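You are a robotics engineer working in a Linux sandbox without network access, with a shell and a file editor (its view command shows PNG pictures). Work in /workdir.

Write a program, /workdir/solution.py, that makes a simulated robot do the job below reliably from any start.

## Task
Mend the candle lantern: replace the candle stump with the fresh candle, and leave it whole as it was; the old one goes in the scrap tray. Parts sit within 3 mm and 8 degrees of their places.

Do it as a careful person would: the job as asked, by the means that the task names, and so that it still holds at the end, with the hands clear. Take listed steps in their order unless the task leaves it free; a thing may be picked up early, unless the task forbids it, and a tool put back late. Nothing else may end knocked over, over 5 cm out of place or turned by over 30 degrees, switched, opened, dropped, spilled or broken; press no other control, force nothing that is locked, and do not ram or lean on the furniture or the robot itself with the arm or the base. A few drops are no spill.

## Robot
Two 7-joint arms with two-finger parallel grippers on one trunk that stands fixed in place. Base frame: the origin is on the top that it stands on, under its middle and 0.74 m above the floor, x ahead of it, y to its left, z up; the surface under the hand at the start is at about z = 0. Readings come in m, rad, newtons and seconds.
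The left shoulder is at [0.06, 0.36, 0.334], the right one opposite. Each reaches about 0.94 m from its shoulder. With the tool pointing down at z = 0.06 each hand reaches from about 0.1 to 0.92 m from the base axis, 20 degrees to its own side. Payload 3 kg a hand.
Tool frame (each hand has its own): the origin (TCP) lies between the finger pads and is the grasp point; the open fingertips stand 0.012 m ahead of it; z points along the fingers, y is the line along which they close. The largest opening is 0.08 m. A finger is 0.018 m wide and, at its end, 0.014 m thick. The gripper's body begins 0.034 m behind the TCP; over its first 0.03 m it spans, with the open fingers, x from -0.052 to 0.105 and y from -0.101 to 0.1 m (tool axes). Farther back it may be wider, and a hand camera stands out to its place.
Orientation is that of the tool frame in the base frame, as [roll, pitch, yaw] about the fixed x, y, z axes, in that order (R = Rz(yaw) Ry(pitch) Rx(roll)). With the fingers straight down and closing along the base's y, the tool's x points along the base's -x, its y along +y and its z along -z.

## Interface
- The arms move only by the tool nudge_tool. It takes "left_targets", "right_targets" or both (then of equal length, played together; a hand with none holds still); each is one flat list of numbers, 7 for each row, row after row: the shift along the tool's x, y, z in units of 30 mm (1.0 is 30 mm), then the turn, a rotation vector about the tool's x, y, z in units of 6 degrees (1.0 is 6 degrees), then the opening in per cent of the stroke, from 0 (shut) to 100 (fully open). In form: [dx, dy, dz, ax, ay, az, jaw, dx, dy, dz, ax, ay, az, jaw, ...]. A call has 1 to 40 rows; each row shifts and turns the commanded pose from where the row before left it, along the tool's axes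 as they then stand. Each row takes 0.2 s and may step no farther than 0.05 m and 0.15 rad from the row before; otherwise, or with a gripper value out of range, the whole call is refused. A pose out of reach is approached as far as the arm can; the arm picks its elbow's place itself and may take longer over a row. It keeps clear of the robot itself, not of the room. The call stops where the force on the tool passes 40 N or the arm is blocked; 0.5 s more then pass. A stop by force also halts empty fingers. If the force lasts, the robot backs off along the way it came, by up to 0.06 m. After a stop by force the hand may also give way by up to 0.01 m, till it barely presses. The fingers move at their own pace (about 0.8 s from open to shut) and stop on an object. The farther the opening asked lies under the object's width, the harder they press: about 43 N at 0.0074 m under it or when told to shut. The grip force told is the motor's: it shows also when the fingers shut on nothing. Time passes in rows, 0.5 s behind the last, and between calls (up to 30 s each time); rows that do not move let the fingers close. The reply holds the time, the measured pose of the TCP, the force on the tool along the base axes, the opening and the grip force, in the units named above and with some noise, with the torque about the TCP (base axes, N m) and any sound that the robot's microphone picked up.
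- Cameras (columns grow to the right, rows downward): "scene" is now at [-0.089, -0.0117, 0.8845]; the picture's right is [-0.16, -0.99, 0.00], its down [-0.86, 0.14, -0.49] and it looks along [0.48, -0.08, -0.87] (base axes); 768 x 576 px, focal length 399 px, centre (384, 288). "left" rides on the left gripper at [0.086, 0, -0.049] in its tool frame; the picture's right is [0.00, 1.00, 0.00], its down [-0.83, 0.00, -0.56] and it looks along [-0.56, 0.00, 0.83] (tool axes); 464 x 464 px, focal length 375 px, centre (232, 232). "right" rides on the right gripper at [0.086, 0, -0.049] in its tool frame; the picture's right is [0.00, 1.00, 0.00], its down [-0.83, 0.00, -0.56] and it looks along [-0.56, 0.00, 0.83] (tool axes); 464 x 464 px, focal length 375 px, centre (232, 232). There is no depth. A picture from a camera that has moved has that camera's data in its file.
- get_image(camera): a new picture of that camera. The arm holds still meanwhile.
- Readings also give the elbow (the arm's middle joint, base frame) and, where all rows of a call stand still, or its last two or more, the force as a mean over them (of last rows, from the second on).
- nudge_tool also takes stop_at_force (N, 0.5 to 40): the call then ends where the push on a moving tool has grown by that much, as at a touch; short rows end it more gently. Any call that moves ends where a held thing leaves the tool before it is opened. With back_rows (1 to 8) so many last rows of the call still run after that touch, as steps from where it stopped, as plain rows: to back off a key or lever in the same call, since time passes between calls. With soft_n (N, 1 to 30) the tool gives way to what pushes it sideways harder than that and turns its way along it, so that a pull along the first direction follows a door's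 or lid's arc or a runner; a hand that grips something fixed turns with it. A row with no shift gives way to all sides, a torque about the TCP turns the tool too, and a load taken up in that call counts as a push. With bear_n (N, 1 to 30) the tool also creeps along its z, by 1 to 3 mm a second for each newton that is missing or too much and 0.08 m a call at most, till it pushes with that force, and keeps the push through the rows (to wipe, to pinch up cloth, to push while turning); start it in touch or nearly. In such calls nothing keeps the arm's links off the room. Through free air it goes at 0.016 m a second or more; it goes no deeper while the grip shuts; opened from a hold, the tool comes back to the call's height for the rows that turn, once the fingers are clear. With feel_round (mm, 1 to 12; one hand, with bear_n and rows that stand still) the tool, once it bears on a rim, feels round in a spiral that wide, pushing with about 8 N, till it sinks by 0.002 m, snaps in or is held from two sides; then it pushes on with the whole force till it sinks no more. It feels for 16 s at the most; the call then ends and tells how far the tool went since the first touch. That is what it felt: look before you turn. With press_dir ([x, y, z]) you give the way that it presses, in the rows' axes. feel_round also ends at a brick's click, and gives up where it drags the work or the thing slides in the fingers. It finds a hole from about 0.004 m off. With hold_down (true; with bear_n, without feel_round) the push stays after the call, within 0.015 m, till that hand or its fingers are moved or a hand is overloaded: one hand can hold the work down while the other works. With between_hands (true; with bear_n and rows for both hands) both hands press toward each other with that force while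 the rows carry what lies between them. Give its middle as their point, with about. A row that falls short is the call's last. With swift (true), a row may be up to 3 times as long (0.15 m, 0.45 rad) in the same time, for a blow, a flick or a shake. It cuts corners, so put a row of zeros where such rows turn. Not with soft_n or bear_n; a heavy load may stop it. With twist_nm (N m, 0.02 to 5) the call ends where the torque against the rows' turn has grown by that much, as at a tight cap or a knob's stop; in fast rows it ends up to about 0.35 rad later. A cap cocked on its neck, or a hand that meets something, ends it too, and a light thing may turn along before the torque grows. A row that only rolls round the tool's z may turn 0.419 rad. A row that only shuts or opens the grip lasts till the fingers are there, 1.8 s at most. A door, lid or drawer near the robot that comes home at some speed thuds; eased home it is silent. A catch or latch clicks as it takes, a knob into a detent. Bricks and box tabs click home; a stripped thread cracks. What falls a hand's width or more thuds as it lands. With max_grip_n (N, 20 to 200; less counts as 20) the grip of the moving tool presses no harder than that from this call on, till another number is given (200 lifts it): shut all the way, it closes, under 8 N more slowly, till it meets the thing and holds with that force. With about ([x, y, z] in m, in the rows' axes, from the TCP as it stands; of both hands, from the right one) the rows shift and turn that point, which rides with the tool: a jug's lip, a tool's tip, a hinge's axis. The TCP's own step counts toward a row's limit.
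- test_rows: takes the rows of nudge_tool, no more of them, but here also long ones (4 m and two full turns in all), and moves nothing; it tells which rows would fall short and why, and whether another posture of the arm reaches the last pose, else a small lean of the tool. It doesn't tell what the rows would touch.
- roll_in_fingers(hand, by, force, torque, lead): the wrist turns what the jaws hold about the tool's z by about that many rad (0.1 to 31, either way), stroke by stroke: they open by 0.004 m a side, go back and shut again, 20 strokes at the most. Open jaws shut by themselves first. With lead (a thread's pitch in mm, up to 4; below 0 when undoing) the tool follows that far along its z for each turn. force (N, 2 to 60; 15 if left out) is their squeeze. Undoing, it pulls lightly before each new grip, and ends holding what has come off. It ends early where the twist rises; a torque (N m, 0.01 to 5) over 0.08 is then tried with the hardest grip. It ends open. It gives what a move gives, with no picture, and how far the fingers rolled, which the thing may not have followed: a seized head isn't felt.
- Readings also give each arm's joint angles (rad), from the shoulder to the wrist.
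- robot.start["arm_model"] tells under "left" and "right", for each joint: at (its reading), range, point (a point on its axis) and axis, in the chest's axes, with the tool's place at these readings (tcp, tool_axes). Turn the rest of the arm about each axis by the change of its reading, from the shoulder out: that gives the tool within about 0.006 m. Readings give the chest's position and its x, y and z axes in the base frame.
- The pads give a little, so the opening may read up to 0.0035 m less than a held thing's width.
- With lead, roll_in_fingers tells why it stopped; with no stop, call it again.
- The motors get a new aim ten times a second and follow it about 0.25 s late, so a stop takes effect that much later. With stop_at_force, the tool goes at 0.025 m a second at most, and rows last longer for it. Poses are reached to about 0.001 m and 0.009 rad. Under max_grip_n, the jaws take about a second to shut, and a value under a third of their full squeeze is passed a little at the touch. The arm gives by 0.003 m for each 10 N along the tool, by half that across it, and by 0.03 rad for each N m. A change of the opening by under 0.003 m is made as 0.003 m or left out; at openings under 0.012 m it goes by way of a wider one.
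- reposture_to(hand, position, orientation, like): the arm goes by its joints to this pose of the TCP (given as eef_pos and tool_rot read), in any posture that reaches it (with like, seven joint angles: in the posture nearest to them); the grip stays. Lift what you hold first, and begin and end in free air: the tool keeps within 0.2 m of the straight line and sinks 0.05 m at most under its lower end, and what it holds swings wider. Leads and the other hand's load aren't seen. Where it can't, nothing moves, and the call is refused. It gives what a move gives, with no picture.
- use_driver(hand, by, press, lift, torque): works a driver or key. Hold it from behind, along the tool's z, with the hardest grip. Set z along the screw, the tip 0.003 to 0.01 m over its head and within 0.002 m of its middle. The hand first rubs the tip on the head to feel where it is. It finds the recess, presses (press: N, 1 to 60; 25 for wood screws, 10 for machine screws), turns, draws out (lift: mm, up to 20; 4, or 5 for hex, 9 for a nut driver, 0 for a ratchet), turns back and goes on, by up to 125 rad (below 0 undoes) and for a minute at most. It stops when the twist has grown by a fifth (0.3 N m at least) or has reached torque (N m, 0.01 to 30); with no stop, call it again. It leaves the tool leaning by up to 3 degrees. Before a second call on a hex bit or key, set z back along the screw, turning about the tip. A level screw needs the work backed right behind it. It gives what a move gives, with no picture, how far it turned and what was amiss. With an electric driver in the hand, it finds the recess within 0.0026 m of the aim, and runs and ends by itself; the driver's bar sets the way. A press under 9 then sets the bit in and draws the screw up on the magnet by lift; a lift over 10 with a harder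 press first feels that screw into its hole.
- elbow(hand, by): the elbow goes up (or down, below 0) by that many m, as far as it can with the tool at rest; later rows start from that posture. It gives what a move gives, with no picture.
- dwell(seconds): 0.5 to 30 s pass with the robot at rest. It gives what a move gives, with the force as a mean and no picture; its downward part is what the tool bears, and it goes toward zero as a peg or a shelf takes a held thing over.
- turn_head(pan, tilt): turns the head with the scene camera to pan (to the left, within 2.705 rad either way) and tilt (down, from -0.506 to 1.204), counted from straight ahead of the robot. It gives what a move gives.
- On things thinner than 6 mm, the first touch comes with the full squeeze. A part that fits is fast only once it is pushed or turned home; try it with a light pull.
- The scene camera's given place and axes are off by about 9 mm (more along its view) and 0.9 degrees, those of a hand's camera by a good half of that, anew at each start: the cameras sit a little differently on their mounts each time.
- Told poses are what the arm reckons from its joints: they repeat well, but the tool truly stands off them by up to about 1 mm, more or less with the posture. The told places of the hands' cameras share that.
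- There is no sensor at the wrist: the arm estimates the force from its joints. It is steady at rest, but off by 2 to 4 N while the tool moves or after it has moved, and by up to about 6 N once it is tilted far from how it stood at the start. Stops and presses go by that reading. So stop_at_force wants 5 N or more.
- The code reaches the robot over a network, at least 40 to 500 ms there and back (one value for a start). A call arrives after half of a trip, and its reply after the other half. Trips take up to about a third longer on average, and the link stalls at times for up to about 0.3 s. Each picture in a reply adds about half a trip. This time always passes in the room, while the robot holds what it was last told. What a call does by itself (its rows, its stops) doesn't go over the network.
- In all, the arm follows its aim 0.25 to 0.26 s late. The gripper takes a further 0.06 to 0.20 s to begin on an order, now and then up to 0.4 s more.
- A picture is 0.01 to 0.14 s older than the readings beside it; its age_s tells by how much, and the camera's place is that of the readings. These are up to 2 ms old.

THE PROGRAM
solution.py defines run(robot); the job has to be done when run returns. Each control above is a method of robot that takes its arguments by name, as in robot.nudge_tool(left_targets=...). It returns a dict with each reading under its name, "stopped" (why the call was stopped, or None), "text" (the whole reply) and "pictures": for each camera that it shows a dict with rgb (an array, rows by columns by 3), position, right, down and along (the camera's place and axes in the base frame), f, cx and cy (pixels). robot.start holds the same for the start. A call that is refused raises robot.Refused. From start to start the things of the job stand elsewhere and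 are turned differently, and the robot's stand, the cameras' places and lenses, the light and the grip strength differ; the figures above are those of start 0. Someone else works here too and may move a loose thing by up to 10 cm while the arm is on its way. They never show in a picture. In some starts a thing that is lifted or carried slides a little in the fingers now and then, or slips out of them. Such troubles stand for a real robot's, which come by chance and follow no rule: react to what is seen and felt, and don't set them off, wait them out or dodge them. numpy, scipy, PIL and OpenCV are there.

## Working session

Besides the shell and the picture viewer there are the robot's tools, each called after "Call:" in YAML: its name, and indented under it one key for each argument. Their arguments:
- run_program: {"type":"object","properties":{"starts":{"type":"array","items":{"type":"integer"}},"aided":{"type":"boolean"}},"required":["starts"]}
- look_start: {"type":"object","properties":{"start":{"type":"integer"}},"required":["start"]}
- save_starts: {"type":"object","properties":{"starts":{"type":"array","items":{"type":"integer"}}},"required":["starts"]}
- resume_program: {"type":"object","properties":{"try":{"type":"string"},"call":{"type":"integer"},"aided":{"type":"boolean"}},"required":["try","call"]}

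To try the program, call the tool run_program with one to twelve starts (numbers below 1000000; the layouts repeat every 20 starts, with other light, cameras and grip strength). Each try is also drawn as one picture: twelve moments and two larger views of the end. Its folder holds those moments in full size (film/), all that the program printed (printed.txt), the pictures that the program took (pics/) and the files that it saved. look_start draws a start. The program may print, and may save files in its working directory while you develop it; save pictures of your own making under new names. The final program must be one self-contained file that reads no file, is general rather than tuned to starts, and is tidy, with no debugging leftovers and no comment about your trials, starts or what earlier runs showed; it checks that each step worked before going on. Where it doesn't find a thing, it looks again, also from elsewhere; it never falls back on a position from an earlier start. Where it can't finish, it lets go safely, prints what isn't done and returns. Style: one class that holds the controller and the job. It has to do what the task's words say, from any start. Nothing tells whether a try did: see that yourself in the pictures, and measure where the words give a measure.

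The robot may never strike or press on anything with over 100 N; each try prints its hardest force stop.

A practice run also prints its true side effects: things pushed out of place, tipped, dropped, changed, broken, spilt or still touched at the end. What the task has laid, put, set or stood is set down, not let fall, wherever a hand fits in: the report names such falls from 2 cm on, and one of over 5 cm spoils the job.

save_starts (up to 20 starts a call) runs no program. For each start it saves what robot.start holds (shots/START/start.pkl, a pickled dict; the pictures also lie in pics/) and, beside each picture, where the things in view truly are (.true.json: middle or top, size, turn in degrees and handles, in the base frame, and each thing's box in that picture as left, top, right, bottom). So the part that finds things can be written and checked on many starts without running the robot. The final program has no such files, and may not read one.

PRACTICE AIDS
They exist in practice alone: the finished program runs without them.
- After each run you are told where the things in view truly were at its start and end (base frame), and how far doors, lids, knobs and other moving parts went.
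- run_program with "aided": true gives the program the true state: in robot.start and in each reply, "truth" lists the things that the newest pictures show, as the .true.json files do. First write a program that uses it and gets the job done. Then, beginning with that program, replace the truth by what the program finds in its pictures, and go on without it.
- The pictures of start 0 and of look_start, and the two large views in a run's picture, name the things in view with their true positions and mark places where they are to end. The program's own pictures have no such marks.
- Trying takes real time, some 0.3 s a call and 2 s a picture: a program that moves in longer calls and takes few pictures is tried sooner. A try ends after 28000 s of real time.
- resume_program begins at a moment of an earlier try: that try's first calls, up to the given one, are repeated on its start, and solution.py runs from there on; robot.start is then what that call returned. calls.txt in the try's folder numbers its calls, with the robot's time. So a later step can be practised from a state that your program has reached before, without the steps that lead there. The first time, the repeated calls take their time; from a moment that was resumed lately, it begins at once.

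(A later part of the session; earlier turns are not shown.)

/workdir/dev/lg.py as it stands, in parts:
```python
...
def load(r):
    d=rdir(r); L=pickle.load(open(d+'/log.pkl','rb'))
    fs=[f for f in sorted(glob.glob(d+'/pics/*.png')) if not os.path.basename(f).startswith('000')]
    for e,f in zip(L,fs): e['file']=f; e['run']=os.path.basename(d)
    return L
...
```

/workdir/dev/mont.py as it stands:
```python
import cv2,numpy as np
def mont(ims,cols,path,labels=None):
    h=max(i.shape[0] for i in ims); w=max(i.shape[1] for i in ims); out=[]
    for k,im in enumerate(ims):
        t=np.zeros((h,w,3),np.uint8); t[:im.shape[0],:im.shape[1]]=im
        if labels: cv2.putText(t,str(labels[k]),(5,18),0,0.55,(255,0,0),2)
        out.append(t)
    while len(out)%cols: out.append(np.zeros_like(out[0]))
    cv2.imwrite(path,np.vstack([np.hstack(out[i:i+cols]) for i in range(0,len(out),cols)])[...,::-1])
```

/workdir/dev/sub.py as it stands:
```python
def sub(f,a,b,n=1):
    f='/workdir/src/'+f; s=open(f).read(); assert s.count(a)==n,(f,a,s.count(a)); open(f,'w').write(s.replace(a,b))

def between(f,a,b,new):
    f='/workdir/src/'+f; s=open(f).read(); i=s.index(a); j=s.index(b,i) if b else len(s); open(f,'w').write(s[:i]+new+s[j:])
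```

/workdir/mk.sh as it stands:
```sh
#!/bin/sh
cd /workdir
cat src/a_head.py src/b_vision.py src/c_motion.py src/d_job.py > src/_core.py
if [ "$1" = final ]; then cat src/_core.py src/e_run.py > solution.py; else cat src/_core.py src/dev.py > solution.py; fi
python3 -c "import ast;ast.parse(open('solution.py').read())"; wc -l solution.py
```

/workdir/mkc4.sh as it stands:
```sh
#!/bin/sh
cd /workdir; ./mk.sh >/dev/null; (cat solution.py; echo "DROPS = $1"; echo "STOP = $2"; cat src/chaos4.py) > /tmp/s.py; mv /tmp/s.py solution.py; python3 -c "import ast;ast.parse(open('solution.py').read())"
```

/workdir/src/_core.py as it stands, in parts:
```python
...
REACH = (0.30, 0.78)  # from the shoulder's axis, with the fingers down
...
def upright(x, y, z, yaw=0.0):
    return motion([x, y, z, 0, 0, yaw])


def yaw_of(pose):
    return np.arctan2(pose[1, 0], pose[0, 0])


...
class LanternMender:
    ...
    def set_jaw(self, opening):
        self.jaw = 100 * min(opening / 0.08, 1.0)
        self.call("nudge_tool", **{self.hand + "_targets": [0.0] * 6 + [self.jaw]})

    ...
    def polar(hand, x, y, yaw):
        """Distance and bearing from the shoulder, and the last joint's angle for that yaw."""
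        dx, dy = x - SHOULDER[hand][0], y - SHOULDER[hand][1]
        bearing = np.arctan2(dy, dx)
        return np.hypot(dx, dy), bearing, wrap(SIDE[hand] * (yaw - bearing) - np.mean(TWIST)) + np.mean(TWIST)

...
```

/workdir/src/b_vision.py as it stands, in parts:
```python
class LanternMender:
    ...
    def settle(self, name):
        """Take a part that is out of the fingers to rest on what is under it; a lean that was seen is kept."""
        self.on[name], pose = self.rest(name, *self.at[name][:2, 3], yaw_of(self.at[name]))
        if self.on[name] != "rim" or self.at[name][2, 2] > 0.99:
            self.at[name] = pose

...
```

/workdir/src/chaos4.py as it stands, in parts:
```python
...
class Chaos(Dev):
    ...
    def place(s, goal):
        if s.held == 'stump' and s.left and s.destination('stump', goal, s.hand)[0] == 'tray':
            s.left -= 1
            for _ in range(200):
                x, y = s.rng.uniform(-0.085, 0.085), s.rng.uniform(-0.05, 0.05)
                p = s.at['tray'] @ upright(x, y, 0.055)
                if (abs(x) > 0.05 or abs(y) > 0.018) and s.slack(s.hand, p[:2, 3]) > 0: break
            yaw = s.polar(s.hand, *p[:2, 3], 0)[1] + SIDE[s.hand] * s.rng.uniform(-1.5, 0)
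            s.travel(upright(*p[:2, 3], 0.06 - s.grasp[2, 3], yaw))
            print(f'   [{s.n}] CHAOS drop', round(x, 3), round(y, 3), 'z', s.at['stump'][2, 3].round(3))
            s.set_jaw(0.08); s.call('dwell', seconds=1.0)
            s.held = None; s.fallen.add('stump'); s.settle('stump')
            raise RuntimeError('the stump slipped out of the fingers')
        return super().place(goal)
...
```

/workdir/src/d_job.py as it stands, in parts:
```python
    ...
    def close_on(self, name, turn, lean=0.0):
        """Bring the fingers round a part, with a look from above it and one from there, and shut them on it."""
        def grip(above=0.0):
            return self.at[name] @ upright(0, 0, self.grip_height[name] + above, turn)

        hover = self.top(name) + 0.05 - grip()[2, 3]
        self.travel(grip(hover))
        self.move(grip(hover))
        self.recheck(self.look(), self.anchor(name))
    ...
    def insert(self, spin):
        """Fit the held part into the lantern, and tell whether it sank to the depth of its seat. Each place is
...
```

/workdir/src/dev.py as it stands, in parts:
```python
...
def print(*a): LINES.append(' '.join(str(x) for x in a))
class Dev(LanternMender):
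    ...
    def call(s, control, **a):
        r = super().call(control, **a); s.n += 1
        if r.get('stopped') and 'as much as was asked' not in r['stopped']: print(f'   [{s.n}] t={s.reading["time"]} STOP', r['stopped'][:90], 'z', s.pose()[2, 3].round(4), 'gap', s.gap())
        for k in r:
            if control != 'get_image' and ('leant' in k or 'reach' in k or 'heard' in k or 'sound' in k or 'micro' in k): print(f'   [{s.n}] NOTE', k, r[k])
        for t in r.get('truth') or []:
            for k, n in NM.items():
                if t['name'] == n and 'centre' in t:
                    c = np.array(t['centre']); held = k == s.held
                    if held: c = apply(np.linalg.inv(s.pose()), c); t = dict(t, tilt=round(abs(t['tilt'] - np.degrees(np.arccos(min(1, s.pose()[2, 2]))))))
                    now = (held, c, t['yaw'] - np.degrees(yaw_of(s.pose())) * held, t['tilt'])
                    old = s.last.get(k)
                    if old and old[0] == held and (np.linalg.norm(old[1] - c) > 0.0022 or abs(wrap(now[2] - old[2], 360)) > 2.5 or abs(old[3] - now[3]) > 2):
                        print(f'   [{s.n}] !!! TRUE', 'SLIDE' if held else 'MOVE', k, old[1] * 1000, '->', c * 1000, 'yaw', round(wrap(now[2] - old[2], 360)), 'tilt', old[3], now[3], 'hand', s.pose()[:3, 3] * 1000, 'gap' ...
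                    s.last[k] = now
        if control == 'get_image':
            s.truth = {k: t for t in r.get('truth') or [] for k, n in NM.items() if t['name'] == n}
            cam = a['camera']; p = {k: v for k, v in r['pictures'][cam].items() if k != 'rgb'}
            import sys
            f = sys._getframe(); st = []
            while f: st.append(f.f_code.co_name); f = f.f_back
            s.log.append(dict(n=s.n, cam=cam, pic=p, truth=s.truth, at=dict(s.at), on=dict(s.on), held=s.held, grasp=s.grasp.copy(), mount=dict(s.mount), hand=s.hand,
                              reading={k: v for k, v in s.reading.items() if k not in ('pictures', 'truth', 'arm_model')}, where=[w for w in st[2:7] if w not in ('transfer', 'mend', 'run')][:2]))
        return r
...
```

```bash
cd /workdir && tail -5 runs/049_start315/dev.txt | cut -c1-200; grep -l -i traceback runs/049_*/dev.txt; ./mk.sh final && cp solution.py final_v6.py && awk 'length>120' solution.py | wc -l; python3 -m pyflakes solution.py 2>&1 | head; sed -n '/    def transfer/,$p' solution.py
```

```text
   [193] CHAOS settle rim [ 30.2 -26.8  14.8] err [ 1.7 -3.3  0.7] yaw -4.6 tilt 16.0/24
Bringing the stump to the tray: there is no room for a hand at the stump.
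Stopped: enough.
Not done: the stump to the tray, the candle to the foot, the chimney to the foot, the cap to the foot.
END calls 196 pics 48 t 371.9 real 220
1172 solution.py
0
python3.13: No module named pyflakes
    def transfer(self, name, goal):
        """Bring a part to the table, the tray or the foot, and see that it is there.
        If there is no room to take it, give the steps that are to be done instead."""
        placed, troubles = False, 0
        for _ in range(18):
            try:
                if troubles:
                    self.back_off()
                if self.held and troubles in (1, 2) and self.destination(name, goal, self.hand)[0] != "table":
                    self.look_round(goal)
                if not self.held:
                    self.find(name)
                    if (placed or goal == "tray") and self.is_set(name, goal):
                        return []
                    placed = False
                    if self.can_tip(name):
                        self.tip_up(name)
                        placed = True
                        continue
                    if not self.fetch(name, goal, goal == "tray" or troubles > 0):
                        return self.making_room(name, goal) + [(name, goal)]
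                    troubles = 0
                self.place(goal if troubles < 2 else "table")
                placed = True
            except RuntimeError as trouble:
                print(f"Bringing the {name} to the {goal}: {trouble}.")
                troubles += 1
        if goal != "tray" or self.held or np.linalg.norm((self.at[name] - self.at["foot"])[:2, 3]) < 0.12:
            raise RuntimeError(f"couldn't bring the {name} to the {goal}")
        self.skipped.append((name, goal))
        self.back_off()
        return []

    # ---------------------------------------------------------------- the job

    def mend(self):
        steps = [("cap", "table"), ("chimney", "table"), ("stump", "tray"),
                 ("candle", "foot"), ("chimney", "foot"), ("cap", "foot")]
        try:
            self.survey()
            self.hand = max(SIDE, key=lambda hand: sum(
                weight * np.clip(self.slack(hand, pose[:2, 3]), 0, 0.04) for weight, pose in
                ((3, self.at["foot"]), (1, self.at["candle"]), (1, self.tray_spot(hand)))))
            for _ in range(16):
                if steps:
                    steps[:1] = self.transfer(*steps[0])
        except Exception as trouble:
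            print(f"Stopped: {trouble}.")
        self.withdraw()
        if self.skipped + steps:
            print("Not done: " + ", ".join(f"the {name} to the {goal}" for name, goal in self.skipped + steps) + ".")
        else:
            print("The lantern is whole again with the fresh candle; the stump is in the scrap tray.")

    def withdraw(self):
        """Set down whatever is still held, and take the hand clear."""
        for _ in range(3):
            try:
                self.back_off()
                if self.held:
                    self.place("table")
                self.lift_to(max(self.pose()[2, 3], CRUISE + 0.08))
                return
            except RuntimeError as trouble:
                print(f"While withdrawing: {trouble}.")


def run(robot):
    LanternMender(robot).mend()
```

```bash
cd /workdir && python3 - <<'E'
import sys; sys.path.insert(0,'dev')
from sub import sub
sub('d_job.py', """        def grip(above=0.0):
            return self.at[name] @ upright(0, 0, self.grip_height[name] + above, turn)
""", """        def grip(above=0.0):
            pose = self.at[name] @ upright(0, 0, self.grip_height[name], turn)
            if self.polar(self.hand, *pose[:2, 3], 0)[0] > REACH[1] - 0.07:  # too far out to tilt with the part
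                pose = upright(*pose[:3, 3], yaw_of(pose))
            return pose @ upright(0, 0, above)
""")
E
sed -i 's/if (abs(x) > 0.05 or abs(y) > 0.018) and/if (abs(x) > 0.06 or 0.034 > abs(y) > 0.022) and/' src/chaos4.py; ./mkc4.sh 3 True; echo ok
```

```text
ok
```

Call:
run_program:
  starts: [315,335,355,324,344,320,333,353]
  aided: true

```text
start 315: the program ran to its end; ended at 265 s after 127 calls; force stops 0; side effects: none; picture: runs/050_start315/film.png
truly, at the start (base frame, m): lantern foot middle [0.309, -0.167, 0.013], turned -25.0 degrees; fresh candle middle [0.109, 0.17, 0.032], turned 75.0 degrees; glass chimney middle [0.309, -0.167, 0.104], turned -25.0 degrees; smoke cap middle [0.309, -0.167, 0.209], turned -25.0 degrees; candle stump middle [0.309, -0.167, 0.045], turned -25.0 degrees; leaflet middle [0.564, -0.235, 0.133], turned -83.0 degrees
truly, at the end (base frame, m): lantern foot middle [0.309, -0.167, 0.013], turned -25.0 degrees; fresh candle middle [0.109, 0.17, 0.032], turned 75.0 degrees; candle stump middle [0.245, -0.358, 0.033], turned -24.0 degrees; scrap tray top [0.26, -0.41, 0.004], turned -90.0 degrees; scrap tray middle [0.26, -0.41, 0.013], turned -90.0 degrees; leaflet middle [0.564, -0.235, 0.133], turned -83.0 degrees

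start 335: the program ran to its end; ended at 306 s after 153 calls; force stops 0; side effects: none; picture: runs/050_start335/film.png
truly, at the start (base frame, m): lantern foot middle [0.31, -0.167, 0.013], turned -25.0 degrees; fresh candle middle [0.109, 0.17, 0.032], turned 75.0 degrees; glass chimney middle [0.31, -0.167, 0.104], turned -25.0 degrees; smoke cap middle [0.31, -0.167, 0.209], turned -25.0 degrees; candle stump middle [0.31, -0.167, 0.045], turned -25.0 degrees; leaflet middle [0.565, -0.234, 0.133], turned -83.0 degrees
truly, at the end (base frame, m): lantern foot middle [0.31, -0.167, 0.013], turned -25.0 degrees; fresh candle middle [0.109, 0.17, 0.032], turned 75.0 degrees; candle stump middle [0.261, -0.373, 0.033], turned -45.0 degrees; scrap tray top [0.26, -0.41, 0.004], turned -90.0 degrees; scrap tray middle [0.26, -0.41, 0.013], turned -90.0 degrees; leaflet middle [0.565, -0.234, 0.133], turned -83.0 degrees

start 355: the program ran to its end; ended at 277 s after 141 calls; force stops 0; side effects: none; picture: runs/050_start355/film.png
truly, at the start (base frame, m): lantern foot middle [0.31, -0.167, 0.013], turned -25.0 degrees; fresh candle middle [0.109, 0.17, 0.032], turned 75.0 degrees; glass chimney middle [0.31, -0.167, 0.104], turned -25.0 degrees; smoke cap middle [0.31, -0.167, 0.209], turned -25.0 degrees; candle stump middle [0.31, -0.167, 0.045], turned -25.0 degrees; scrap tray top [0.26, -0.41, 0.004], turned -90.0 degrees; leaflet middle [0.565, -0.234, 0.133], turned -83.0 degrees; scrap tray middle [0.26, -0.41, 0.013], turned -90.0 degrees
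truly, at the end (base frame, m): lantern foot middle [0.31, -0.167, 0.013], turned -25.0 degrees; fresh candle middle [0.109, 0.17, 0.032], turned 75.0 degrees; glass chimney middle [0.361, 0.136, 0.088], turned -25.0 degrees; smoke cap middle [0.503, 0.096, 0.026], turned -25.0 degrees; candle stump middle [0.256, -0.352, 0.033], turned -8.0 degrees; scrap tray top [0.26, -0.41, 0.004], turned -90.0 degrees; leaflet middle [0.565, -0.234, 0.133], turned -83.0 degrees; scrap tray middle [0.26, -0.41, 0.013], turned -90.0 degrees

start 324: the program ran to its end; ended at 262 s after 118 calls; force stops 0; side effects: none; picture: runs/050_start324/film.png
truly, at the start (base frame, m): lantern foot middle [0.37, -0.111, 0.013], turned -42.0 degrees; fresh candle middle [0.337, 0.09, 0.032], turned 134.0 degrees; glass chimney middle [0.37, -0.111, 0.104], turned -42.0 degrees; smoke cap middle [0.37, -0.111, 0.209], turned -42.0 degrees; candle stump middle [0.37, -0.111, 0.045], turned -42.0 degrees; scrap tray top [0.31, -0.41, 0.004], turned -90.0 degrees; leaflet middle [0.617, 0.0, 0.133], turned -100.0 degrees; scrap tray middle [0.31, -0.41, 0.013], turned -90.0 degrees
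truly, at the end (base frame, m): lantern foot middle [0.37, -0.111, 0.013], turned -42.0 degrees; fresh candle middle [0.337, 0.09, 0.032], turned 134.0 degrees; glass chimney middle [0.478, 0.314, 0.088], turned -42.0 degrees; smoke cap middle [0.2, -0.048, 0.026], turned -42.0 degrees; candle stump middle [0.303, -0.349, 0.033], turned -88.0 degrees; scrap tray top [0.31, -0.41, 0.004], turned -90.0 degrees; scrap tray middle [0.31, -0.41, 0.013], turned -90.0 degrees

start 344: the program ran to its end; ended at 287 s after 141 calls; force stops 0; side effects: none; picture: runs/050_start344/film.png
truly, at the start (base frame, m): lantern foot middle [0.37, -0.111, 0.013], turned -42.0 degrees; fresh candle middle [0.337, 0.09, 0.032], turned 134.0 degrees; glass chimney middle [0.37, -0.111, 0.104], turned -42.0 degrees; smoke cap middle [0.37, -0.111, 0.209], turned -42.0 degrees; candle stump middle [0.37, -0.111, 0.045], turned -42.0 degrees; scrap tray top [0.31, -0.41, 0.004], turned -90.0 degrees; leaflet middle [0.617, 0.0, 0.133], turned -100.0 degrees
truly, at the end (base frame, m): lantern foot middle [0.37, -0.111, 0.013], turned -42.0 degrees; fresh candle middle [0.337, 0.09, 0.032], turned 134.0 degrees; glass chimney middle [0.486, 0.329, 0.088], turned -42.0 degrees; smoke cap middle [0.202, -0.03, 0.026], turned -44.0 degrees; candle stump middle [0.325, -0.356, 0.033], turned 169.0 degrees; scrap tray top [0.31, -0.41, 0.004], turned -90.0 degrees; scrap tray middle [0.31, -0.41, 0.013], turned -90.0 degrees

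start 320: the program ran to its end; ended at 203 s after 98 calls; force stops 0; side effects: none; picture: runs/050_start320/film.png
truly, at the start (base frame, m): lantern foot middle [0.251, 0.001, 0.013], turned -43.0 degrees; fresh candle middle [0.362, 0.239, 0.032], turned 156.0 degrees; glass chimney middle [0.251, 0.001, 0.104], turned -43.0 degrees; smoke cap middle [0.251, 0.001, 0.209], turned -43.0 degrees; candle stump middle [0.251, 0.001, 0.045], turned -43.0 degrees; scrap tray top [0.31, -0.36, 0.004], turned -90.0 degrees; leaflet middle [0.604, 0.012, 0.133], turned -72.0 degrees
truly, at the end (base frame, m): lantern foot middle [0.251, 0.001, 0.013], turned -43.0 degrees; fresh candle middle [0.362, 0.239, 0.032], turned 156.0 degrees; glass chimney middle [0.436, -0.174, 0.088], turned -43.0 degrees; smoke cap middle [0.434, 0.367, 0.026], turned -43.0 degrees; candle stump middle [0.312, -0.304, 0.033], turned 16.0 degrees; scrap tray top [0.31, -0.36, 0.004], turned -90.0 degrees; scrap tray middle [0.31, -0.36, 0.013], turned -90.0 degrees

start 333: the program ran to its end; ended at 277 s after 122 calls; force stops 0; side effects: none; picture: runs/050_start333/film.png
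truly, at the start (base frame, m): lantern foot middle [0.308, -0.04, 0.013], turned -93.0 degrees; fresh candle middle [0.186, 0.185, 0.032], turned -143.0 degrees; glass chimney middle [0.308, -0.04, 0.104], turned -93.0 degrees; smoke cap middle [0.308, -0.04, 0.209], turned -93.0 degrees; candle stump middle [0.308, -0.04, 0.045], turned -93.0 degrees; scrap tray top [0.31, -0.36, 0.004], turned -90.0 degrees; leaflet middle [0.525, 0.082, 0.133], turned -92.0 degrees
truly, at the end (base frame, m): lantern foot middle [0.308, -0.04, 0.013], turned -93.0 degrees; fresh candle middle [0.186, 0.185, 0.032], turned -143.0 degrees; glass chimney middle [0.365, 0.519, 0.088], turned -93.0 degrees; smoke cap middle [0.484, -0.242, 0.026], turned -94.0 degrees; candle stump middle [0.3, -0.31, 0.033], turned 129.0 degrees; scrap tray top [0.31, -0.359, 0.004], turned -90.0 degrees; scrap tray middle [0.31, -0.359, 0.013], turned -90.0 degrees

start 353: the program ran to its end; ended at 467 s after 222 calls; force stops 0; side effects: none; picture: runs/050_start353/film.png
truly, at the start (base frame, m): lantern foot middle [0.308, -0.04, 0.013], turned -93.0 degrees; fresh candle middle [0.186, 0.185, 0.032], turned -143.0 degrees; glass chimney middle [0.308, -0.04, 0.104], turned -93.0 degrees; smoke cap middle [0.308, -0.04, 0.209], turned -93.0 degrees; candle stump middle [0.308, -0.04, 0.045], turned -93.0 degrees; scrap tray top [0.31, -0.36, 0.004], turned -90.0 degrees; leaflet middle [0.525, 0.082, 0.133], turned -92.0 degrees
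truly, at the end (base frame, m): lantern foot middle [0.308, -0.04, 0.013], turned -93.0 degrees; fresh candle middle [0.186, 0.185, 0.032], turned -143.0 degrees; glass chimney middle [0.324, 0.329, 0.088], turned -93.0 degrees; smoke cap middle [0.504, -0.252, 0.026], turned -93.0 degrees; candle stump middle [0.309, -0.335, 0.033], turned 120.0 degrees; scrap tray top [0.309, -0.361, 0.004], turned -90.0 degrees; scrap tray middle [0.309, -0.361, 0.013], turned -90.0 degrees
```

```bash
cd /workdir && for d in runs/050_start*; do echo "## $d"; sed -n '/== stump/,$p' $d/dev.txt | grep -E "CHAOS drop|TRUE MOVE|Bringing|STOP|Error|withdraw|picked|touch|CHAOS settle" | sed 's/hand \[.*//; s/q \[.*//; s/Bringing the //; s/!!! TRUE //; s/err \[.*tilt/tilt/; s/CHAOS //; s/  */ /g' | grep -v "slipped out" | cut -c1-100 | head -34 | tr '\n' '|'; echo; done
```

```text
## runs/050_start315
 [91] picked stump left gap 0.0483 [ -0.2 -1. -31.6] | [93] drop 0.025 -0.025 z 0.061| [95] settle rim [ 25.3 -24.8 12.7] tilt 15.1/0| [99] settle rim [ 31.3 -26.5 14.2] tilt 15.1/24| [103] settle rim [ 31.5 -26.5 14.2] tilt 15.1/24| [110] MOVE stump [ 278. -376. 42.] -> [ 262. -372. 33.] yaw -3 tilt 24 0 |stump to the tray: the fingers closed to 0.0000 m, not on the stump.| [111] MOVE stump [ 262. -372. 33.] -> [ 245. -358. 33.] yaw 9 tilt 0 0 | [114] settle rim [53.1 18.2 11.2] tilt 14.4/0| [118] settle rim [52.2 18.1 11.2] tilt 14.4/0|stump to the tray: lost sight of the stump.| [125] settle tray [52.1 17. 4. ] tilt 0.0/0|
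## runs/050_start320
 [86] picked stump left gap 0.048 [ 0. -1.2 -32.3] | [88] drop 0.069 0.0 z 0.067| [90] settle rim [68. 2.3 15.1] tilt 21.0/0| [95] settle tray [55.1 -2.6 4. ] tilt 0.0/0|
## runs/050_start324
 [89] picked stump left gap 0.047 [ -0.1 0.3 -32.2] | [90] drop 0.076 0.043 z 0.059| [92] settle rim [75.9 42.4 25. ] tilt 0.0/0| [96] settle rim [74. 42.1 25. ] tilt 0.0/0| [100] settle rim [73.6 42.4 25. ] tilt 0.0/0| [109] picked stump left gap 0.047 [ 0.2 0.9 -32.1] | [110] drop 0.08 0.002 z 0.061| [112] settle rim [79.2 1.1 17.4] tilt 24.1/1| [116] settle tray [59.2 8.2 4. ] tilt 0.0/0|
## runs/050_start333
 [92] picked stump left gap 0.0482 [ 0.3 1.8 -32.1] | [93] drop 0.063 -0.007 z 0.061| [95] settle rim [61. -8.9 14.5] tilt 17.9/0| [99] settle rim [62.2 -4.7 14.6] tilt 17.9/25| [103] settle rim [62.9 -4.4 14.8] tilt 17.9/25| [110] MOVE stump [ 313. -306. 42.] -> [ 317. -307. 42.] yaw -4 tilt 25 23 | [113] picked stump left gap 0.0482 [ -9.8 0. -30.5] | [114] drop 0.06 0.048 z 0.061| [116] settle rim [68. 42.3 60.9] tilt 17.5/25| [120] settle tray [49.7 12.2 4. ] tilt 0.0/0|
## runs/050_start335
 [91] picked stump left gap 0.0483 [ 0. -0.3 -31.6] | [93] drop 0.034 -0.026 z 0.06| [95] settle rim [ 34.3 -25.8 14.5] tilt 18.1/0| [99] settle rim [ 40.5 -25.4 15.9] tilt 18.1/23| [103] settle rim [ 37.5 -23.3 10.7] tilt 11.3/23| [109] MOVE stump [ 276. -369. 42.] -> [ 278. -371. 40.] yaw 1 tilt 23 12 | [112] picked stump left gap 0.0524 [ -5.9 -1.2 -31.3] | [113] drop 0.077 -0.049 z 0.061| [115] settle rim [ 81.3 -52.8 60.9] tilt 11.5/12| [119] settle rim [ 79.3 -52.6 25. ] tilt 0.0/0| [123] settle rim [ 78.5 -53.1 25. ] tilt 0.0/0| [133] picked stump left gap 0.0483 [ 0.4 0.3 -32.1] |stump to the tray: the left hand fell 0.015 m short.| [144] touch -0.9 stump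 tilt 0.1/0 at [ 261.9 -374.2 36.1] xy off [-0. -0.5]| [144] settle tray [34.5 0.1 4. ] tilt 0.0/0| [151] settle tray [35.4 1. 4. ] tilt 0.0/0|
## runs/050_start344
 [90] picked stump left gap 0.0468 [ 0. -0.3 -31.8] | [91] drop 0.075 -0.014 z 0.061| [93] settle rim [ 75.1 -15.2 17.2] tilt 20.2/0| [97] settle rim [ 66.5 -17.6 14. ] tilt 20.2/19| [101] settle rim [ 66.5 -16.9 14.1] tilt 20.2/19| [107] MOVE stump [ 328. -352. 43.] -> [ 326. -353. 43.] yaw 0 tilt 19 18 | [110] picked stump left gap 0.054 [-10. -0.1 -30. ] | [111] drop 0.069 -0.041 z 0.061| [113] settle rim [ 77.1 -47.3 61.3] tilt 20.1/18| [119] settle rim [ 50.7 -28.7 11.4] tilt 12.8/24| [123] settle rim [ 56.7 -29.5 15.5] tilt 21.9/24| [132] picked stump left gap 0.0569 [-11.7 0.4 -29.8] | [133] drop 0.062 -0.011 z 0.061| [135] settle rim [ 73. -10.4 60.8] tilt 21.3/24| [139] settle tray [ 55.9 -18.5 4. ] tilt 0.0/0|
## runs/050_start353
 [118] picked stump left gap 0.0481 [ 0.2 1.3 -32.4] | [119] drop -0.027 0.025 z 0.061| [121] settle rim [-27.5 22.3 10.5] tilt 11.3/1| [125] settle rim [-24.8 24.7 11. ] tilt 11.3/0| [129] settle rim [-25.6 25.2 11.1] tilt 11.3/0| [138] picked stump left gap 0.0469 [ -0.2 -0.3 -32.3] | [139] drop 0.064 0.013 z 0.061| [141] settle rim [65.2 13.4 15.4] tilt 17.1/0| [145] settle rim [65.2 13.3 15.4] tilt 17.1/18| [149] settle rim [65.5 13.6 15.5] tilt 17.1/18| [158] picked stump left gap 0.0471 [ 0.7 -0.3 -32.3] | [159] drop 0.006 0.03 z 0.06| [161] settle rim [ 5.5 30.4 11.3] tilt 14.4/18| [165] settle rim [ 7.9 32.7 11.9] tilt 14.4/0| [169] settle rim [ 7.6 33.4 12. ] tilt 14.4/0| [176] t=371.7 STOP stopped in row 1 (left hand): the held thing left the tool; the commanded pose i| [176] MOVE stump [ 281. -353. 33.] -> [ 284. -363. 33.] yaw -4 tilt 0 1 |stump to the tray: the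 fingers closed to 0.0000 m, not on the stump.| [177] MOVE stump [ 284. -363. 33.] -> [ 281. -391. 33.] yaw -2 tilt 1 0 | [180] settle rim [-28. 35.5 14.7] tilt 20.3/0| [184] settle rim [-27.9 33. 14.3] tilt 20.3/0| [191] t=404.6 STOP stopped in row 3 (left hand): the held thing left the tool; the commanded pose i| [192] settle rim [-30.1 32.4 34.2] tilt 20.3/0| [196] settle rim [-33.1 20.2 10.5] tilt 11.3/0| [200] settle rim [-32. 23.1 11.1] tilt 11.3/0| [210] picked stump left gap 0.0477 [ 0.4 1.8 -31.9] | [214] touch -0.4 stump tilt 0.3/0 at [ 310.3 -334.4 35.9] xy off [-1.1 0.9]| [214] settle tray [25.9 0.9 4. ] tilt 0.0/0| [220] settle tray [26.3 2.2 4. ] tilt 0.0/0|
## runs/050_start355
 [90] picked stump left gap 0.0481 [ 0.2 -0. -32.4] | [92] drop 0.027 -0.029 z 0.061| [94] settle rim [ 26.6 -29.4 14.8] tilt 17.7/0| [98] settle rim [ 31.3 -26.1 13.7] tilt 17.7/23| [102] settle rim [ 31. -25.8 13.5] tilt 17.7/23| [109] MOVE stump [ 278. -376. 42.] -> [ 282. -381. 33.] yaw -4 tilt 23 0 | [112] picked stump left gap 0.0442 [ -9.7 0. -31.1] | [113] t=222.2 STOP stopped in row 4 (left hand): the held thing left the tool; the commanded pose i| [114] settle rim [ 35.1 -27.1 61.7] tilt 17.6/0| [118] settle rim [52.2 0.9 10.5] tilt 11.3/0| [122] settle rim [52.5 1.3 10.5] tilt 11.3/0| [131] picked stump left gap 0.0481 [ -0.1 0.3 -32.1] | [132] drop 0.069 -0.002 z 0.061| [134] settle rim [68.1 -3.2 15.4] tilt 18.9/0| [139] settle tray [56.7 6.5 4. ] tilt 0.0/0|
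```

```bash
cd /workdir && python3 - <<'E'
import sys; sys.path.insert(0,'dev')
from sub import sub
sub('b_vision.py', """        if self.on[name] != "rim" or self.at[name][2, 2] > 0.99:
""", """        if self.on[name] != "rim" or self.at[name][2, 2] > 0.99 or (self.at[name] - pose)[2, 3] > 0.015:
""")
E
./mk.sh final && cp solution.py final_v6.py && awk 'length>120' solution.py | wc -l; diff solution.py final_v4.py
```

```text
1175 solution.py
0
61d60
< # The step inside the tray's wall stands for the doubt whether a part that close to it is propped on it.
63c62
< TRAY_PROFILE = ((-0.0121, -0.012, -0.005, -0.004, 0, 0.0001), (TRAY_FLOOR, 0.017, 0.017, 0.025, 0.025, 0))
---
> TRAY_PROFILE = ((-0.005, -0.004, 0, 0.0001), (TRAY_FLOOR, 0.025, 0.025, 0))
138d136
<         self.skipped = []  # steps that were given up without holding up the rest
213c211
<         if self.on[name] != "rim" or self.at[name][2, 2] > 0.99 or (self.at[name] - pose)[2, 3] > 0.015:
---
>         if self.on[name] != "rim" or self.at[name][2, 2] > 0.99:
902,903c900,901
<         elif name not in SQUARE:  # a round part keeps its spin unless the hand would be cramped
<             ease[1:] *= 0.4 if onto == "foot" else 0.75
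---
>         elif name not in SQUARE:
>             ease[0] += 0.01
957,960c955
<             pose = self.at[name] @ upright(0, 0, self.grip_height[name], turn)
<             if self.polar(self.hand, *pose[:2, 3], 0)[0] > REACH[1] - 0.07:  # too far out to tilt with the part
<                 pose = upright(*pose[:3, 3], yaw_of(pose))
<             return pose @ upright(0, 0, above)
---
>             return self.at[name] @ upright(0, 0, self.grip_height[name] + above, turn)
1134,1138c1129
<         if goal != "tray" or self.held or np.linalg.norm((self.at[name] - self.at["foot"])[:2, 3]) < 0.12:
<             raise RuntimeError(f"couldn't bring the {name} to the {goal}")
<         self.skipped.append((name, goal))
<         self.back_off()
<         return []
---
>         raise RuntimeError(f"couldn't bring the {name} to the {goal}")
1156,1157c1147,1148
<         if self.skipped + steps:
<             print("Not done: " + ", ".join(f"the {name} to the {goal}" for name, goal in self.skipped + steps) + ".")
---
>         if steps:
>             print("Not done: " + ", ".join(f"the {name} to the {goal}" for name, goal in steps) + ".")
```

Call:
run_program:
  starts: [7008,7009,7010,7011,7012,7013,7014,7015,7016,7017]

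```text
start 7008: the program ran to its end; ended at 380 s after 202 calls; force stops 0; side effects: none; picture: runs/051_start7008/film.png
truly, at the start (base frame, m): lantern foot middle [0.362, 0.271, 0.013], turned -97.0 degrees; fresh candle middle [0.248, 0.109, 0.032], turned 177.0 degrees; glass chimney middle [0.362, 0.271, 0.104], turned -97.0 degrees; smoke cap middle [0.362, 0.271, 0.209], turned -97.0 degrees; candle stump middle [0.362, 0.271, 0.045], turned -97.0 degrees; scrap tray top [0.31, -0.21, 0.004], turned -90.0 degrees; leaflet middle [0.596, 0.158, 0.133], turned -96.0 degrees
truly, at the end (base frame, m): lantern foot middle [0.362, 0.271, 0.013], turned -97.0 degrees; fresh candle middle [0.361, 0.271, 0.048], turned 173.0 degrees; glass chimney middle [0.361, 0.271, 0.104], turned -97.0 degrees; smoke cap middle [0.361, 0.271, 0.209], turned -97.0 degrees; candle stump middle [0.31, -0.175, 0.033], turned 135.0 degrees; scrap tray top [0.31, -0.21, 0.004], turned -90.0 degrees; leaflet middle [0.596, 0.158, 0.133], turned -96.0 degrees
Bringing the candle to the foot: the candle has moved by 0.074 m.
The lantern is whole again with the fresh candle; the stump is in the scrap tray.

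start 7009: the program ran to its end; ended at 368 s after 197 calls; force stops 0; side effects: none; picture: runs/051_start7009/film.png
truly, at the start (base frame, m): lantern foot middle [0.355, 0.017, 0.013], turned -13.0 degrees; fresh candle middle [0.367, 0.185, 0.032], turned 137.0 degrees; glass chimney middle [0.355, 0.017, 0.104], turned -13.0 degrees; smoke cap middle [0.355, 0.017, 0.209], turned -13.0 degrees; candle stump middle [0.355, 0.017, 0.045], turned -13.0 degrees; scrap tray top [0.31, -0.31, 0.004], turned -90.0 degrees; leaflet middle [0.579, -0.059, 0.133], turned -81.0 degrees
truly, at the end (base frame, m): lantern foot middle [0.355, 0.017, 0.013], turned -13.0 degrees; fresh candle middle [0.355, 0.017, 0.048], turned 167.0 degrees; glass chimney middle [0.356, 0.017, 0.104], turned -13.0 degrees; smoke cap middle [0.356, 0.017, 0.209], turned -13.0 degrees; candle stump middle [0.311, -0.311, 0.033], turned -165.0 degrees; scrap tray top [0.31, -0.31, 0.004], turned -90.0 degrees; leaflet middle [0.579, -0.059, 0.133], turned -81.0 degrees
The lantern is whole again with the fresh candle; the stump is in the scrap tray.

start 7010: the program ran to its end; ended at 365 s after 209 calls; force stops 0; side effects: none; picture: runs/051_start7010/film.png
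truly, at the start (base frame, m): lantern foot middle [0.176, -0.106, 0.013], turned -114.0 degrees; fresh candle middle [0.316, 0.174, 0.032], turned -78.0 degrees; glass chimney middle [0.176, -0.106, 0.104], turned -114.0 degrees; smoke cap middle [0.176, -0.106, 0.209], turned -114.0 degrees; candle stump middle [0.176, -0.106, 0.045], turned -114.0 degrees; leaflet middle [0.524, -0.14, 0.133], turned -109.0 degrees; scrap tray middle [0.26, -0.41, 0.013], turned -90.0 degrees
truly, at the end (base frame, m): lantern foot middle [0.176, -0.106, 0.013], turned -114.0 degrees; fresh candle middle [0.177, -0.105, 0.048], turned 156.0 degrees; glass chimney middle [0.177, -0.105, 0.104], turned -113.0 degrees; smoke cap middle [0.177, -0.106, 0.209], turned -113.0 degrees; candle stump middle [0.263, -0.374, 0.033], turned -45.0 degrees; scrap tray top [0.26, -0.41, 0.004], turned -90.0 degrees
The lantern is whole again with the fresh candle; the stump is in the scrap tray.

start 7011: the program ran to its end; ended at 441 s after 257 calls; force stops 0; side effects: none; picture: runs/051_start7011/film.png
truly, at the start (base frame, m): lantern foot middle [0.429, 0.055, 0.013], turned -19.0 degrees; fresh candle middle [0.299, 0.194, 0.032], turned 138.0 degrees; glass chimney middle [0.429, 0.055, 0.104], turned -19.0 degrees; smoke cap middle [0.429, 0.055, 0.209], turned -19.0 degrees; candle stump middle [0.429, 0.055, 0.045], turned -19.0 degrees; scrap tray top [0.31, -0.31, 0.004], turned -90.0 degrees; leaflet middle [0.625, -0.063, 0.133], turned -91.0 degrees
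truly, at the end (base frame, m): lantern foot middle [0.429, 0.055, 0.013], turned -19.0 degrees; fresh candle middle [0.429, 0.054, 0.048], turned -20.0 degrees; glass chimney middle [0.429, 0.054, 0.104], turned -19.0 degrees; smoke cap middle [0.429, 0.054, 0.209], turned -19.0 degrees; candle stump middle [0.312, -0.31, 0.033], turned -165.0 degrees; scrap tray top [0.31, -0.31, 0.004], turned -90.0 degrees; leaflet middle [0.625, -0.063, 0.133], turned -91.0 degrees
Bringing the candle to the foot: the candle has moved by 0.084 m.
The lantern is whole again with the fresh candle; the stump is in the scrap tray.

start 7012: the program ran to its end; ended at 411 s after 209 calls; force stops 0; side effects: none; picture: runs/051_start7012/film.png
truly, at the start (base frame, m): lantern foot middle [0.353, -0.066, 0.013], turned -98.0 degrees; fresh candle middle [0.38, 0.349, 0.032], turned 177.0 degrees; glass chimney middle [0.353, -0.066, 0.104], turned -98.0 degrees; smoke cap middle [0.353, -0.066, 0.209], turned -98.0 degrees; candle stump middle [0.353, -0.066, 0.045], turned -98.0 degrees; scrap tray top [0.31, -0.31, 0.004], turned -90.0 degrees; leaflet middle [0.643, -0.021, 0.133], turned -95.0 degrees; scrap tray middle [0.31, -0.31, 0.013], turned -90.0 degrees
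truly, at the end (base frame, m): lantern foot middle [0.353, -0.066, 0.013], turned -98.0 degrees; fresh candle middle [0.353, -0.066, 0.048], turned 83.0 degrees; glass chimney middle [0.353, -0.066, 0.104], turned -97.0 degrees; smoke cap middle [0.353, -0.066, 0.209], turned -98.0 degrees; candle stump middle [0.312, -0.31, 0.033], turned -164.0 degrees; scrap tray top [0.31, -0.311, 0.004], turned -90.0 degrees; leaflet middle [0.643, -0.021, 0.133], turned -95.0 degrees
Bringing the chimney to the foot: the chimney has moved by 0.057 m.
The lantern is whole again with the fresh candle; the stump is in the scrap tray.

start 7013: the program ran to its end; ended at 642 s after 310 calls; force stops 0; side effects: none; picture: runs/051_start7013/film.png
truly, at the start (base frame, m): lantern foot middle [0.308, -0.04, 0.013], turned -93.0 degrees; fresh candle middle [0.186, 0.185, 0.032], turned -143.0 degrees; glass chimney middle [0.308, -0.04, 0.104], turned -93.0 degrees; smoke cap middle [0.308, -0.04, 0.209], turned -93.0 degrees; candle stump middle [0.308, -0.04, 0.045], turned -93.0 degrees; scrap tray top [0.31, -0.36, 0.004], turned -90.0 degrees; leaflet middle [0.525, 0.082, 0.133], turned -92.0 degrees
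truly, at the end (base frame, m): lantern foot middle [0.308, -0.04, 0.013], turned -93.0 degrees; fresh candle middle [0.308, -0.04, 0.048], turned 86.0 degrees; glass chimney middle [0.308, -0.041, 0.104], turned -94.0 degrees; smoke cap middle [0.308, -0.04, 0.209], turned -94.0 degrees; candle stump middle [0.309, -0.334, 0.033], turned 119.0 degrees; scrap tray top [0.31, -0.36, 0.004], turned -90.0 degrees; leaflet middle [0.525, 0.082, 0.133], turned -92.0 degrees
The lantern is whole again with the fresh candle; the stump is in the scrap tray.

start 7014: the program ran to its end; ended at 343 s after 192 calls; force stops 0; side effects: none; picture: runs/051_start7014/film.png
truly, at the start (base frame, m): lantern foot middle [0.164, -0.001, 0.013], turned -84.0 degrees; fresh candle middle [0.364, 0.265, 0.032], turned -97.0 degrees; glass chimney middle [0.164, -0.001, 0.104], turned -84.0 degrees; smoke cap middle [0.164, -0.001, 0.209], turned -84.0 degrees; candle stump middle [0.164, -0.001, 0.045], turned -84.0 degrees; scrap tray top [0.31, -0.31, 0.004], turned -90.0 degrees; leaflet middle [0.572, 0.017, 0.133], turned -108.0 degrees; scrap tray middle [0.31, -0.31, 0.013], turned -90.0 degrees
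truly, at the end (base frame, m): lantern foot middle [0.164, -0.001, 0.013], turned -84.0 degrees; fresh candle middle [0.364, 0.265, 0.032], turned -97.0 degrees; glass chimney middle [0.36, 0.045, 0.053], turned -78.0 degrees; smoke cap middle [0.457, 0.076, 0.026], turned -87.0 degrees; candle stump middle [0.164, -0.001, 0.045], turned -84.0 degrees; scrap tray top [0.31, -0.31, 0.004], turned -90.0 degrees; leaflet middle [0.572, 0.017, 0.133], turned -108.0 degrees
Bringing the chimney to the table: the chimney slipped out of the fingers.
Bringing the chimney to the table: lost sight of the chimney.
Bringing the chimney to the table: lost sight of the chimney.
Bringing the chimney to the table: lost sight of the chimney.
Bringing the chimney to the table: lost sight of the chimney.
Bringing the chimney to the table: lost sight of the chimney.
Bringing the chimney to the table: lost sight of the chimney.
Bringing the chimney to the table: lost sight of the chimney.
Bringing the chimney to the table: lost sight of the chimney.
Bringing the chimney to the table: lost sight of the chimney.
Bringing the chimney to the table: lost sight of the chimney.
Bringing the chimney to the table: lost sight of the chimney.
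Bringing the chimney to the table: lost sight of the chimney.
Bringing the chimney to the table: lost sight of the chimney.
Bringing the chimney to the table: lost sight of the chimney.
Bringing the chimney to the table: lost sight of the chimney.
Bringing the chimney to the table: lost sight of the chimney.
Bringing the chimney to the table: lost sight of the chimney.
Stopped: couldn't bring the chimney to the table.
Not done: the chimney to the table, the stump to the tray, the candle to the foot, the chimney to the foot, the cap to the foot.

start 7015: the program ran to its end; ended at 467 s after 254 calls; force stops 0; side effects: none; picture: runs/051_start7015/film.png
truly, at the start (base frame, m): lantern foot middle [0.309, -0.167, 0.013], turned -25.0 degrees; fresh candle middle [0.109, 0.17, 0.032], turned 75.0 degrees; glass chimney middle [0.309, -0.167, 0.104], turned -25.0 degrees; smoke cap middle [0.309, -0.167, 0.209], turned -25.0 degrees; candle stump middle [0.309, -0.167, 0.045], turned -25.0 degrees; leaflet middle [0.564, -0.235, 0.133], turned -83.0 degrees
truly, at the end (base frame, m): lantern foot middle [0.309, -0.167, 0.013], turned -25.0 degrees; fresh candle middle [0.309, -0.168, 0.048], turned 65.0 degrees; glass chimney middle [0.309, -0.167, 0.104], turned -26.0 degrees; smoke cap middle [0.309, -0.167, 0.209], turned -26.0 degrees; candle stump middle [0.262, -0.374, 0.033], turned -45.0 degrees; scrap tray top [0.26, -0.41, 0.004], turned -90.0 degrees; leaflet middle [0.564, -0.235, 0.133], turned -83.0 degrees; scrap tray middle [0.26, -0.41, 0.013], turned -90.0 degrees
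Bringing the chimney to the foot: the chimney has moved by 0.093 m.
The lantern is whole again with the fresh candle; the stump is in the scrap tray.

start 7016: the program ran to its end; ended at 498 s after 264 calls; force stops 0; side effects: none; picture: runs/051_start7016/film.png
truly, at the start (base frame, m): lantern foot middle [0.253, 0.132, 0.013], turned -114.0 degrees; fresh candle middle [0.332, 0.28, 0.032], turned 78.0 degrees; glass chimney middle [0.253, 0.132, 0.104], turned -114.0 degrees; smoke cap middle [0.253, 0.132, 0.209], turned -114.0 degrees; candle stump middle [0.253, 0.132, 0.045], turned -114.0 degrees; scrap tray top [0.31, -0.26, 0.004], turned -90.0 degrees; leaflet middle [0.613, 0.162, 0.133], turned -81.0 degrees
truly, at the end (base frame, m): lantern foot middle [0.253, 0.132, 0.013], turned -114.0 degrees; fresh candle middle [0.253, 0.131, 0.048], turned 66.0 degrees; glass chimney middle [0.253, 0.132, 0.104], turned -114.0 degrees; smoke cap middle [0.254, 0.132, 0.209], turned -113.0 degrees; candle stump middle [0.311, -0.261, 0.033], turned -165.0 degrees; scrap tray top [0.31, -0.26, 0.004], turned -90.0 degrees
The lantern is whole again with the fresh candle; the stump is in the scrap tray.

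start 7017: the program ran to its end; ended at 439 s after 260 calls; force stops 0; side effects: none; picture: runs/051_start7017/film.png
truly, at the start (base frame, m): lantern foot middle [0.326, 0.063, 0.013], turned -32.0 degrees; fresh candle middle [0.45, 0.389, 0.032], turned -110.0 degrees; glass chimney middle [0.326, 0.063, 0.104], turned -32.0 degrees; smoke cap middle [0.326, 0.063, 0.209], turned -32.0 degrees; candle stump middle [0.326, 0.063, 0.045], turned -32.0 degrees; scrap tray top [0.31, -0.26, 0.004], turned -90.0 degrees; leaflet middle [0.575, -0.07, 0.133], turned -103.0 degrees
truly, at the end (base frame, m): lantern foot middle [0.326, 0.063, 0.013], turned -32.0 degrees; fresh candle middle [0.326, 0.064, 0.048], turned 148.0 degrees; glass chimney middle [0.325, 0.064, 0.104], turned -32.0 degrees; smoke cap middle [0.326, 0.064, 0.209], turned -33.0 degrees; candle stump middle [0.312, -0.26, 0.033], turned -77.0 degrees; leaflet middle [0.575, -0.07, 0.133], turned -103.0 degrees
Bringing the candle to the foot: the candle has moved by 0.053 m.
The lantern is whole again with the fresh candle; the stump is in the scrap tray.
```

View /workdir/runs/051_start7014/film.png

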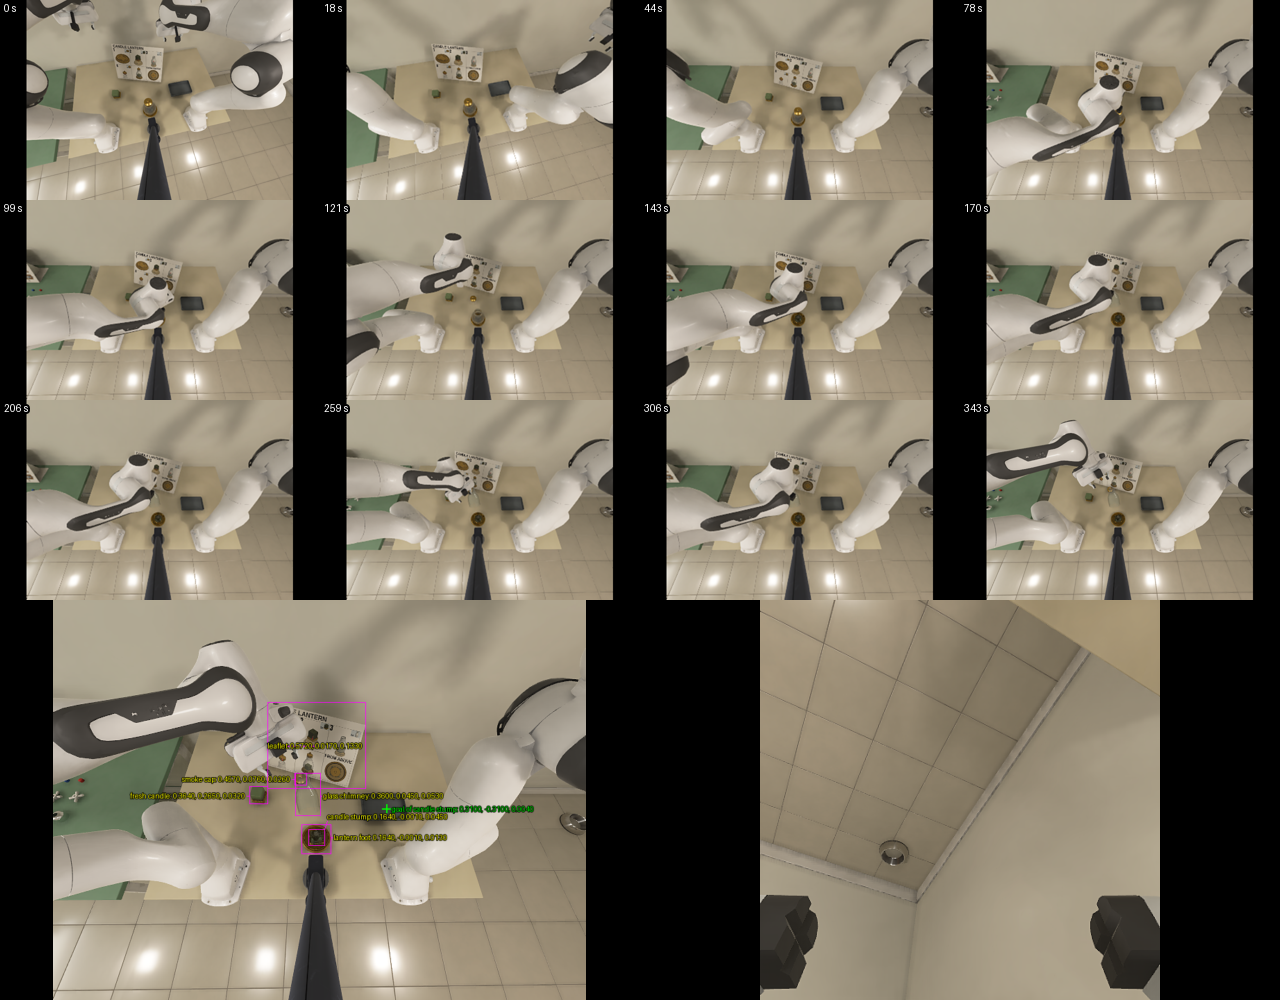

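```bash
cd /workdir; sed -n 40,85p runs/051_start7014/calls.txt | tr '\n' ';' | sed 's/nudge_tool/n/g'; echo; ls runs/051_start7014/pics | grep png | tr '\n' ' '
```

```text
40 113.1 s dwell;41 114.2 s n;42 115.3 s n;43 116.8 s n;44 121.3 s n;45 121.5 s get_image;46 124.1 s n;47 124.3 s get_image;48 126.6 s n;49 127.5 s n;50 127.7 s get_image;51 128.9 s n;52 131.3 s n;53 131.5 s get_image;54 132.6 s n;55 134.4 s n;56 135.8 s n;57 138.3 s n;58 138.5 s get_image;59 140.2 s n;60 141.4 s dwell;61 143.2 s n;62 145.3 s n;63 145.5 s get_image;64 148.8 s n;65 149.0 s get_image;66 151.7 s n;67 153.3 s n;68 153.5 s get_image;69 155.0 s n;70 158.1 s n;71 158.3 s get_image;72 161.0 s n;73 161.2 s get_image;74 163.8 s n;75 165.3 s n;76 165.5 s get_image;77 167.0 s n;78 169.9 s n;79 170.1 s get_image;80 172.6 s n;81 172.8 s get_image;82 175.5 s n;83 177.0 s n;84 177.2 s get_image;85 178.8 s n;
000_left.png 000_right.png 000_scene.png 012_scene.png 020_left.png 022_left.png 025_left.png 027_left.png 030_left.png 032_left.png 035_left.png 038_left.png 042_left.png 048_left.png 051_left.png 060_left.png 062_left.png 065_left.png 069_left.png 075_left.png 081_left.png 083_left.png 087_left.png 090_left.png 093_left.png 096_left.png 100_left.png 102_left.png 105_left.png 109_left.png 111_left.png 114_left.png 118_left.png 120_left.png 123_left.png 127_left.png 131_left.png 134_left.png 139_left.png 142_left.png 147_left.png 150_left.png 152_left.png 155_left.png 159_left.png 161_left.png 164_left.png 168_left.png 172_left.png 175_left.png 180_left.png 183_left.png 185_left.png 189_left.png 192_left.png 196_left.png 200_left.png 202_left.png 205_left.png 208_left.png 210_left.png 214_left.png 217_left.png 219_left.png 222_left.png 
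```

```bash
cd /workdir && python3 - <<'E'
import sys; sys.path.insert(0,'dev')
from mont import mont
import cv2, json
ns=['069','075','081','083','087','090','093','100']
ims=[cv2.imread(f'runs/051_start7014/pics/{n}_left.png')[...,::-1] for n in ns]
mont(ims,4,'pics/m7014.png',ns)
for n in ns: print(n, json.load(open(f'runs/051_start7014/pics/{n}_left.json'))['position'])
E
grep -c "chimney slipped" runs/*/printed.txt runs/*/dev.txt 2>/dev/null | grep -v ":0" | wc -l
```

```text
069 [0.1629, 0.0854, 0.222]
075 [0.1625, 0.0858, 0.3136]
081 [0.2313, 0.1592, 0.3685]
083 [0.3483, 0.2182, 0.369]
087 [0.3278, 0.1645, 0.2413]
090 [0.2578, 0.1525, 0.368]
093 [0.3529, 0.1934, 0.3682]
100 [0.2589, 0.1498, 0.3694]
15
```

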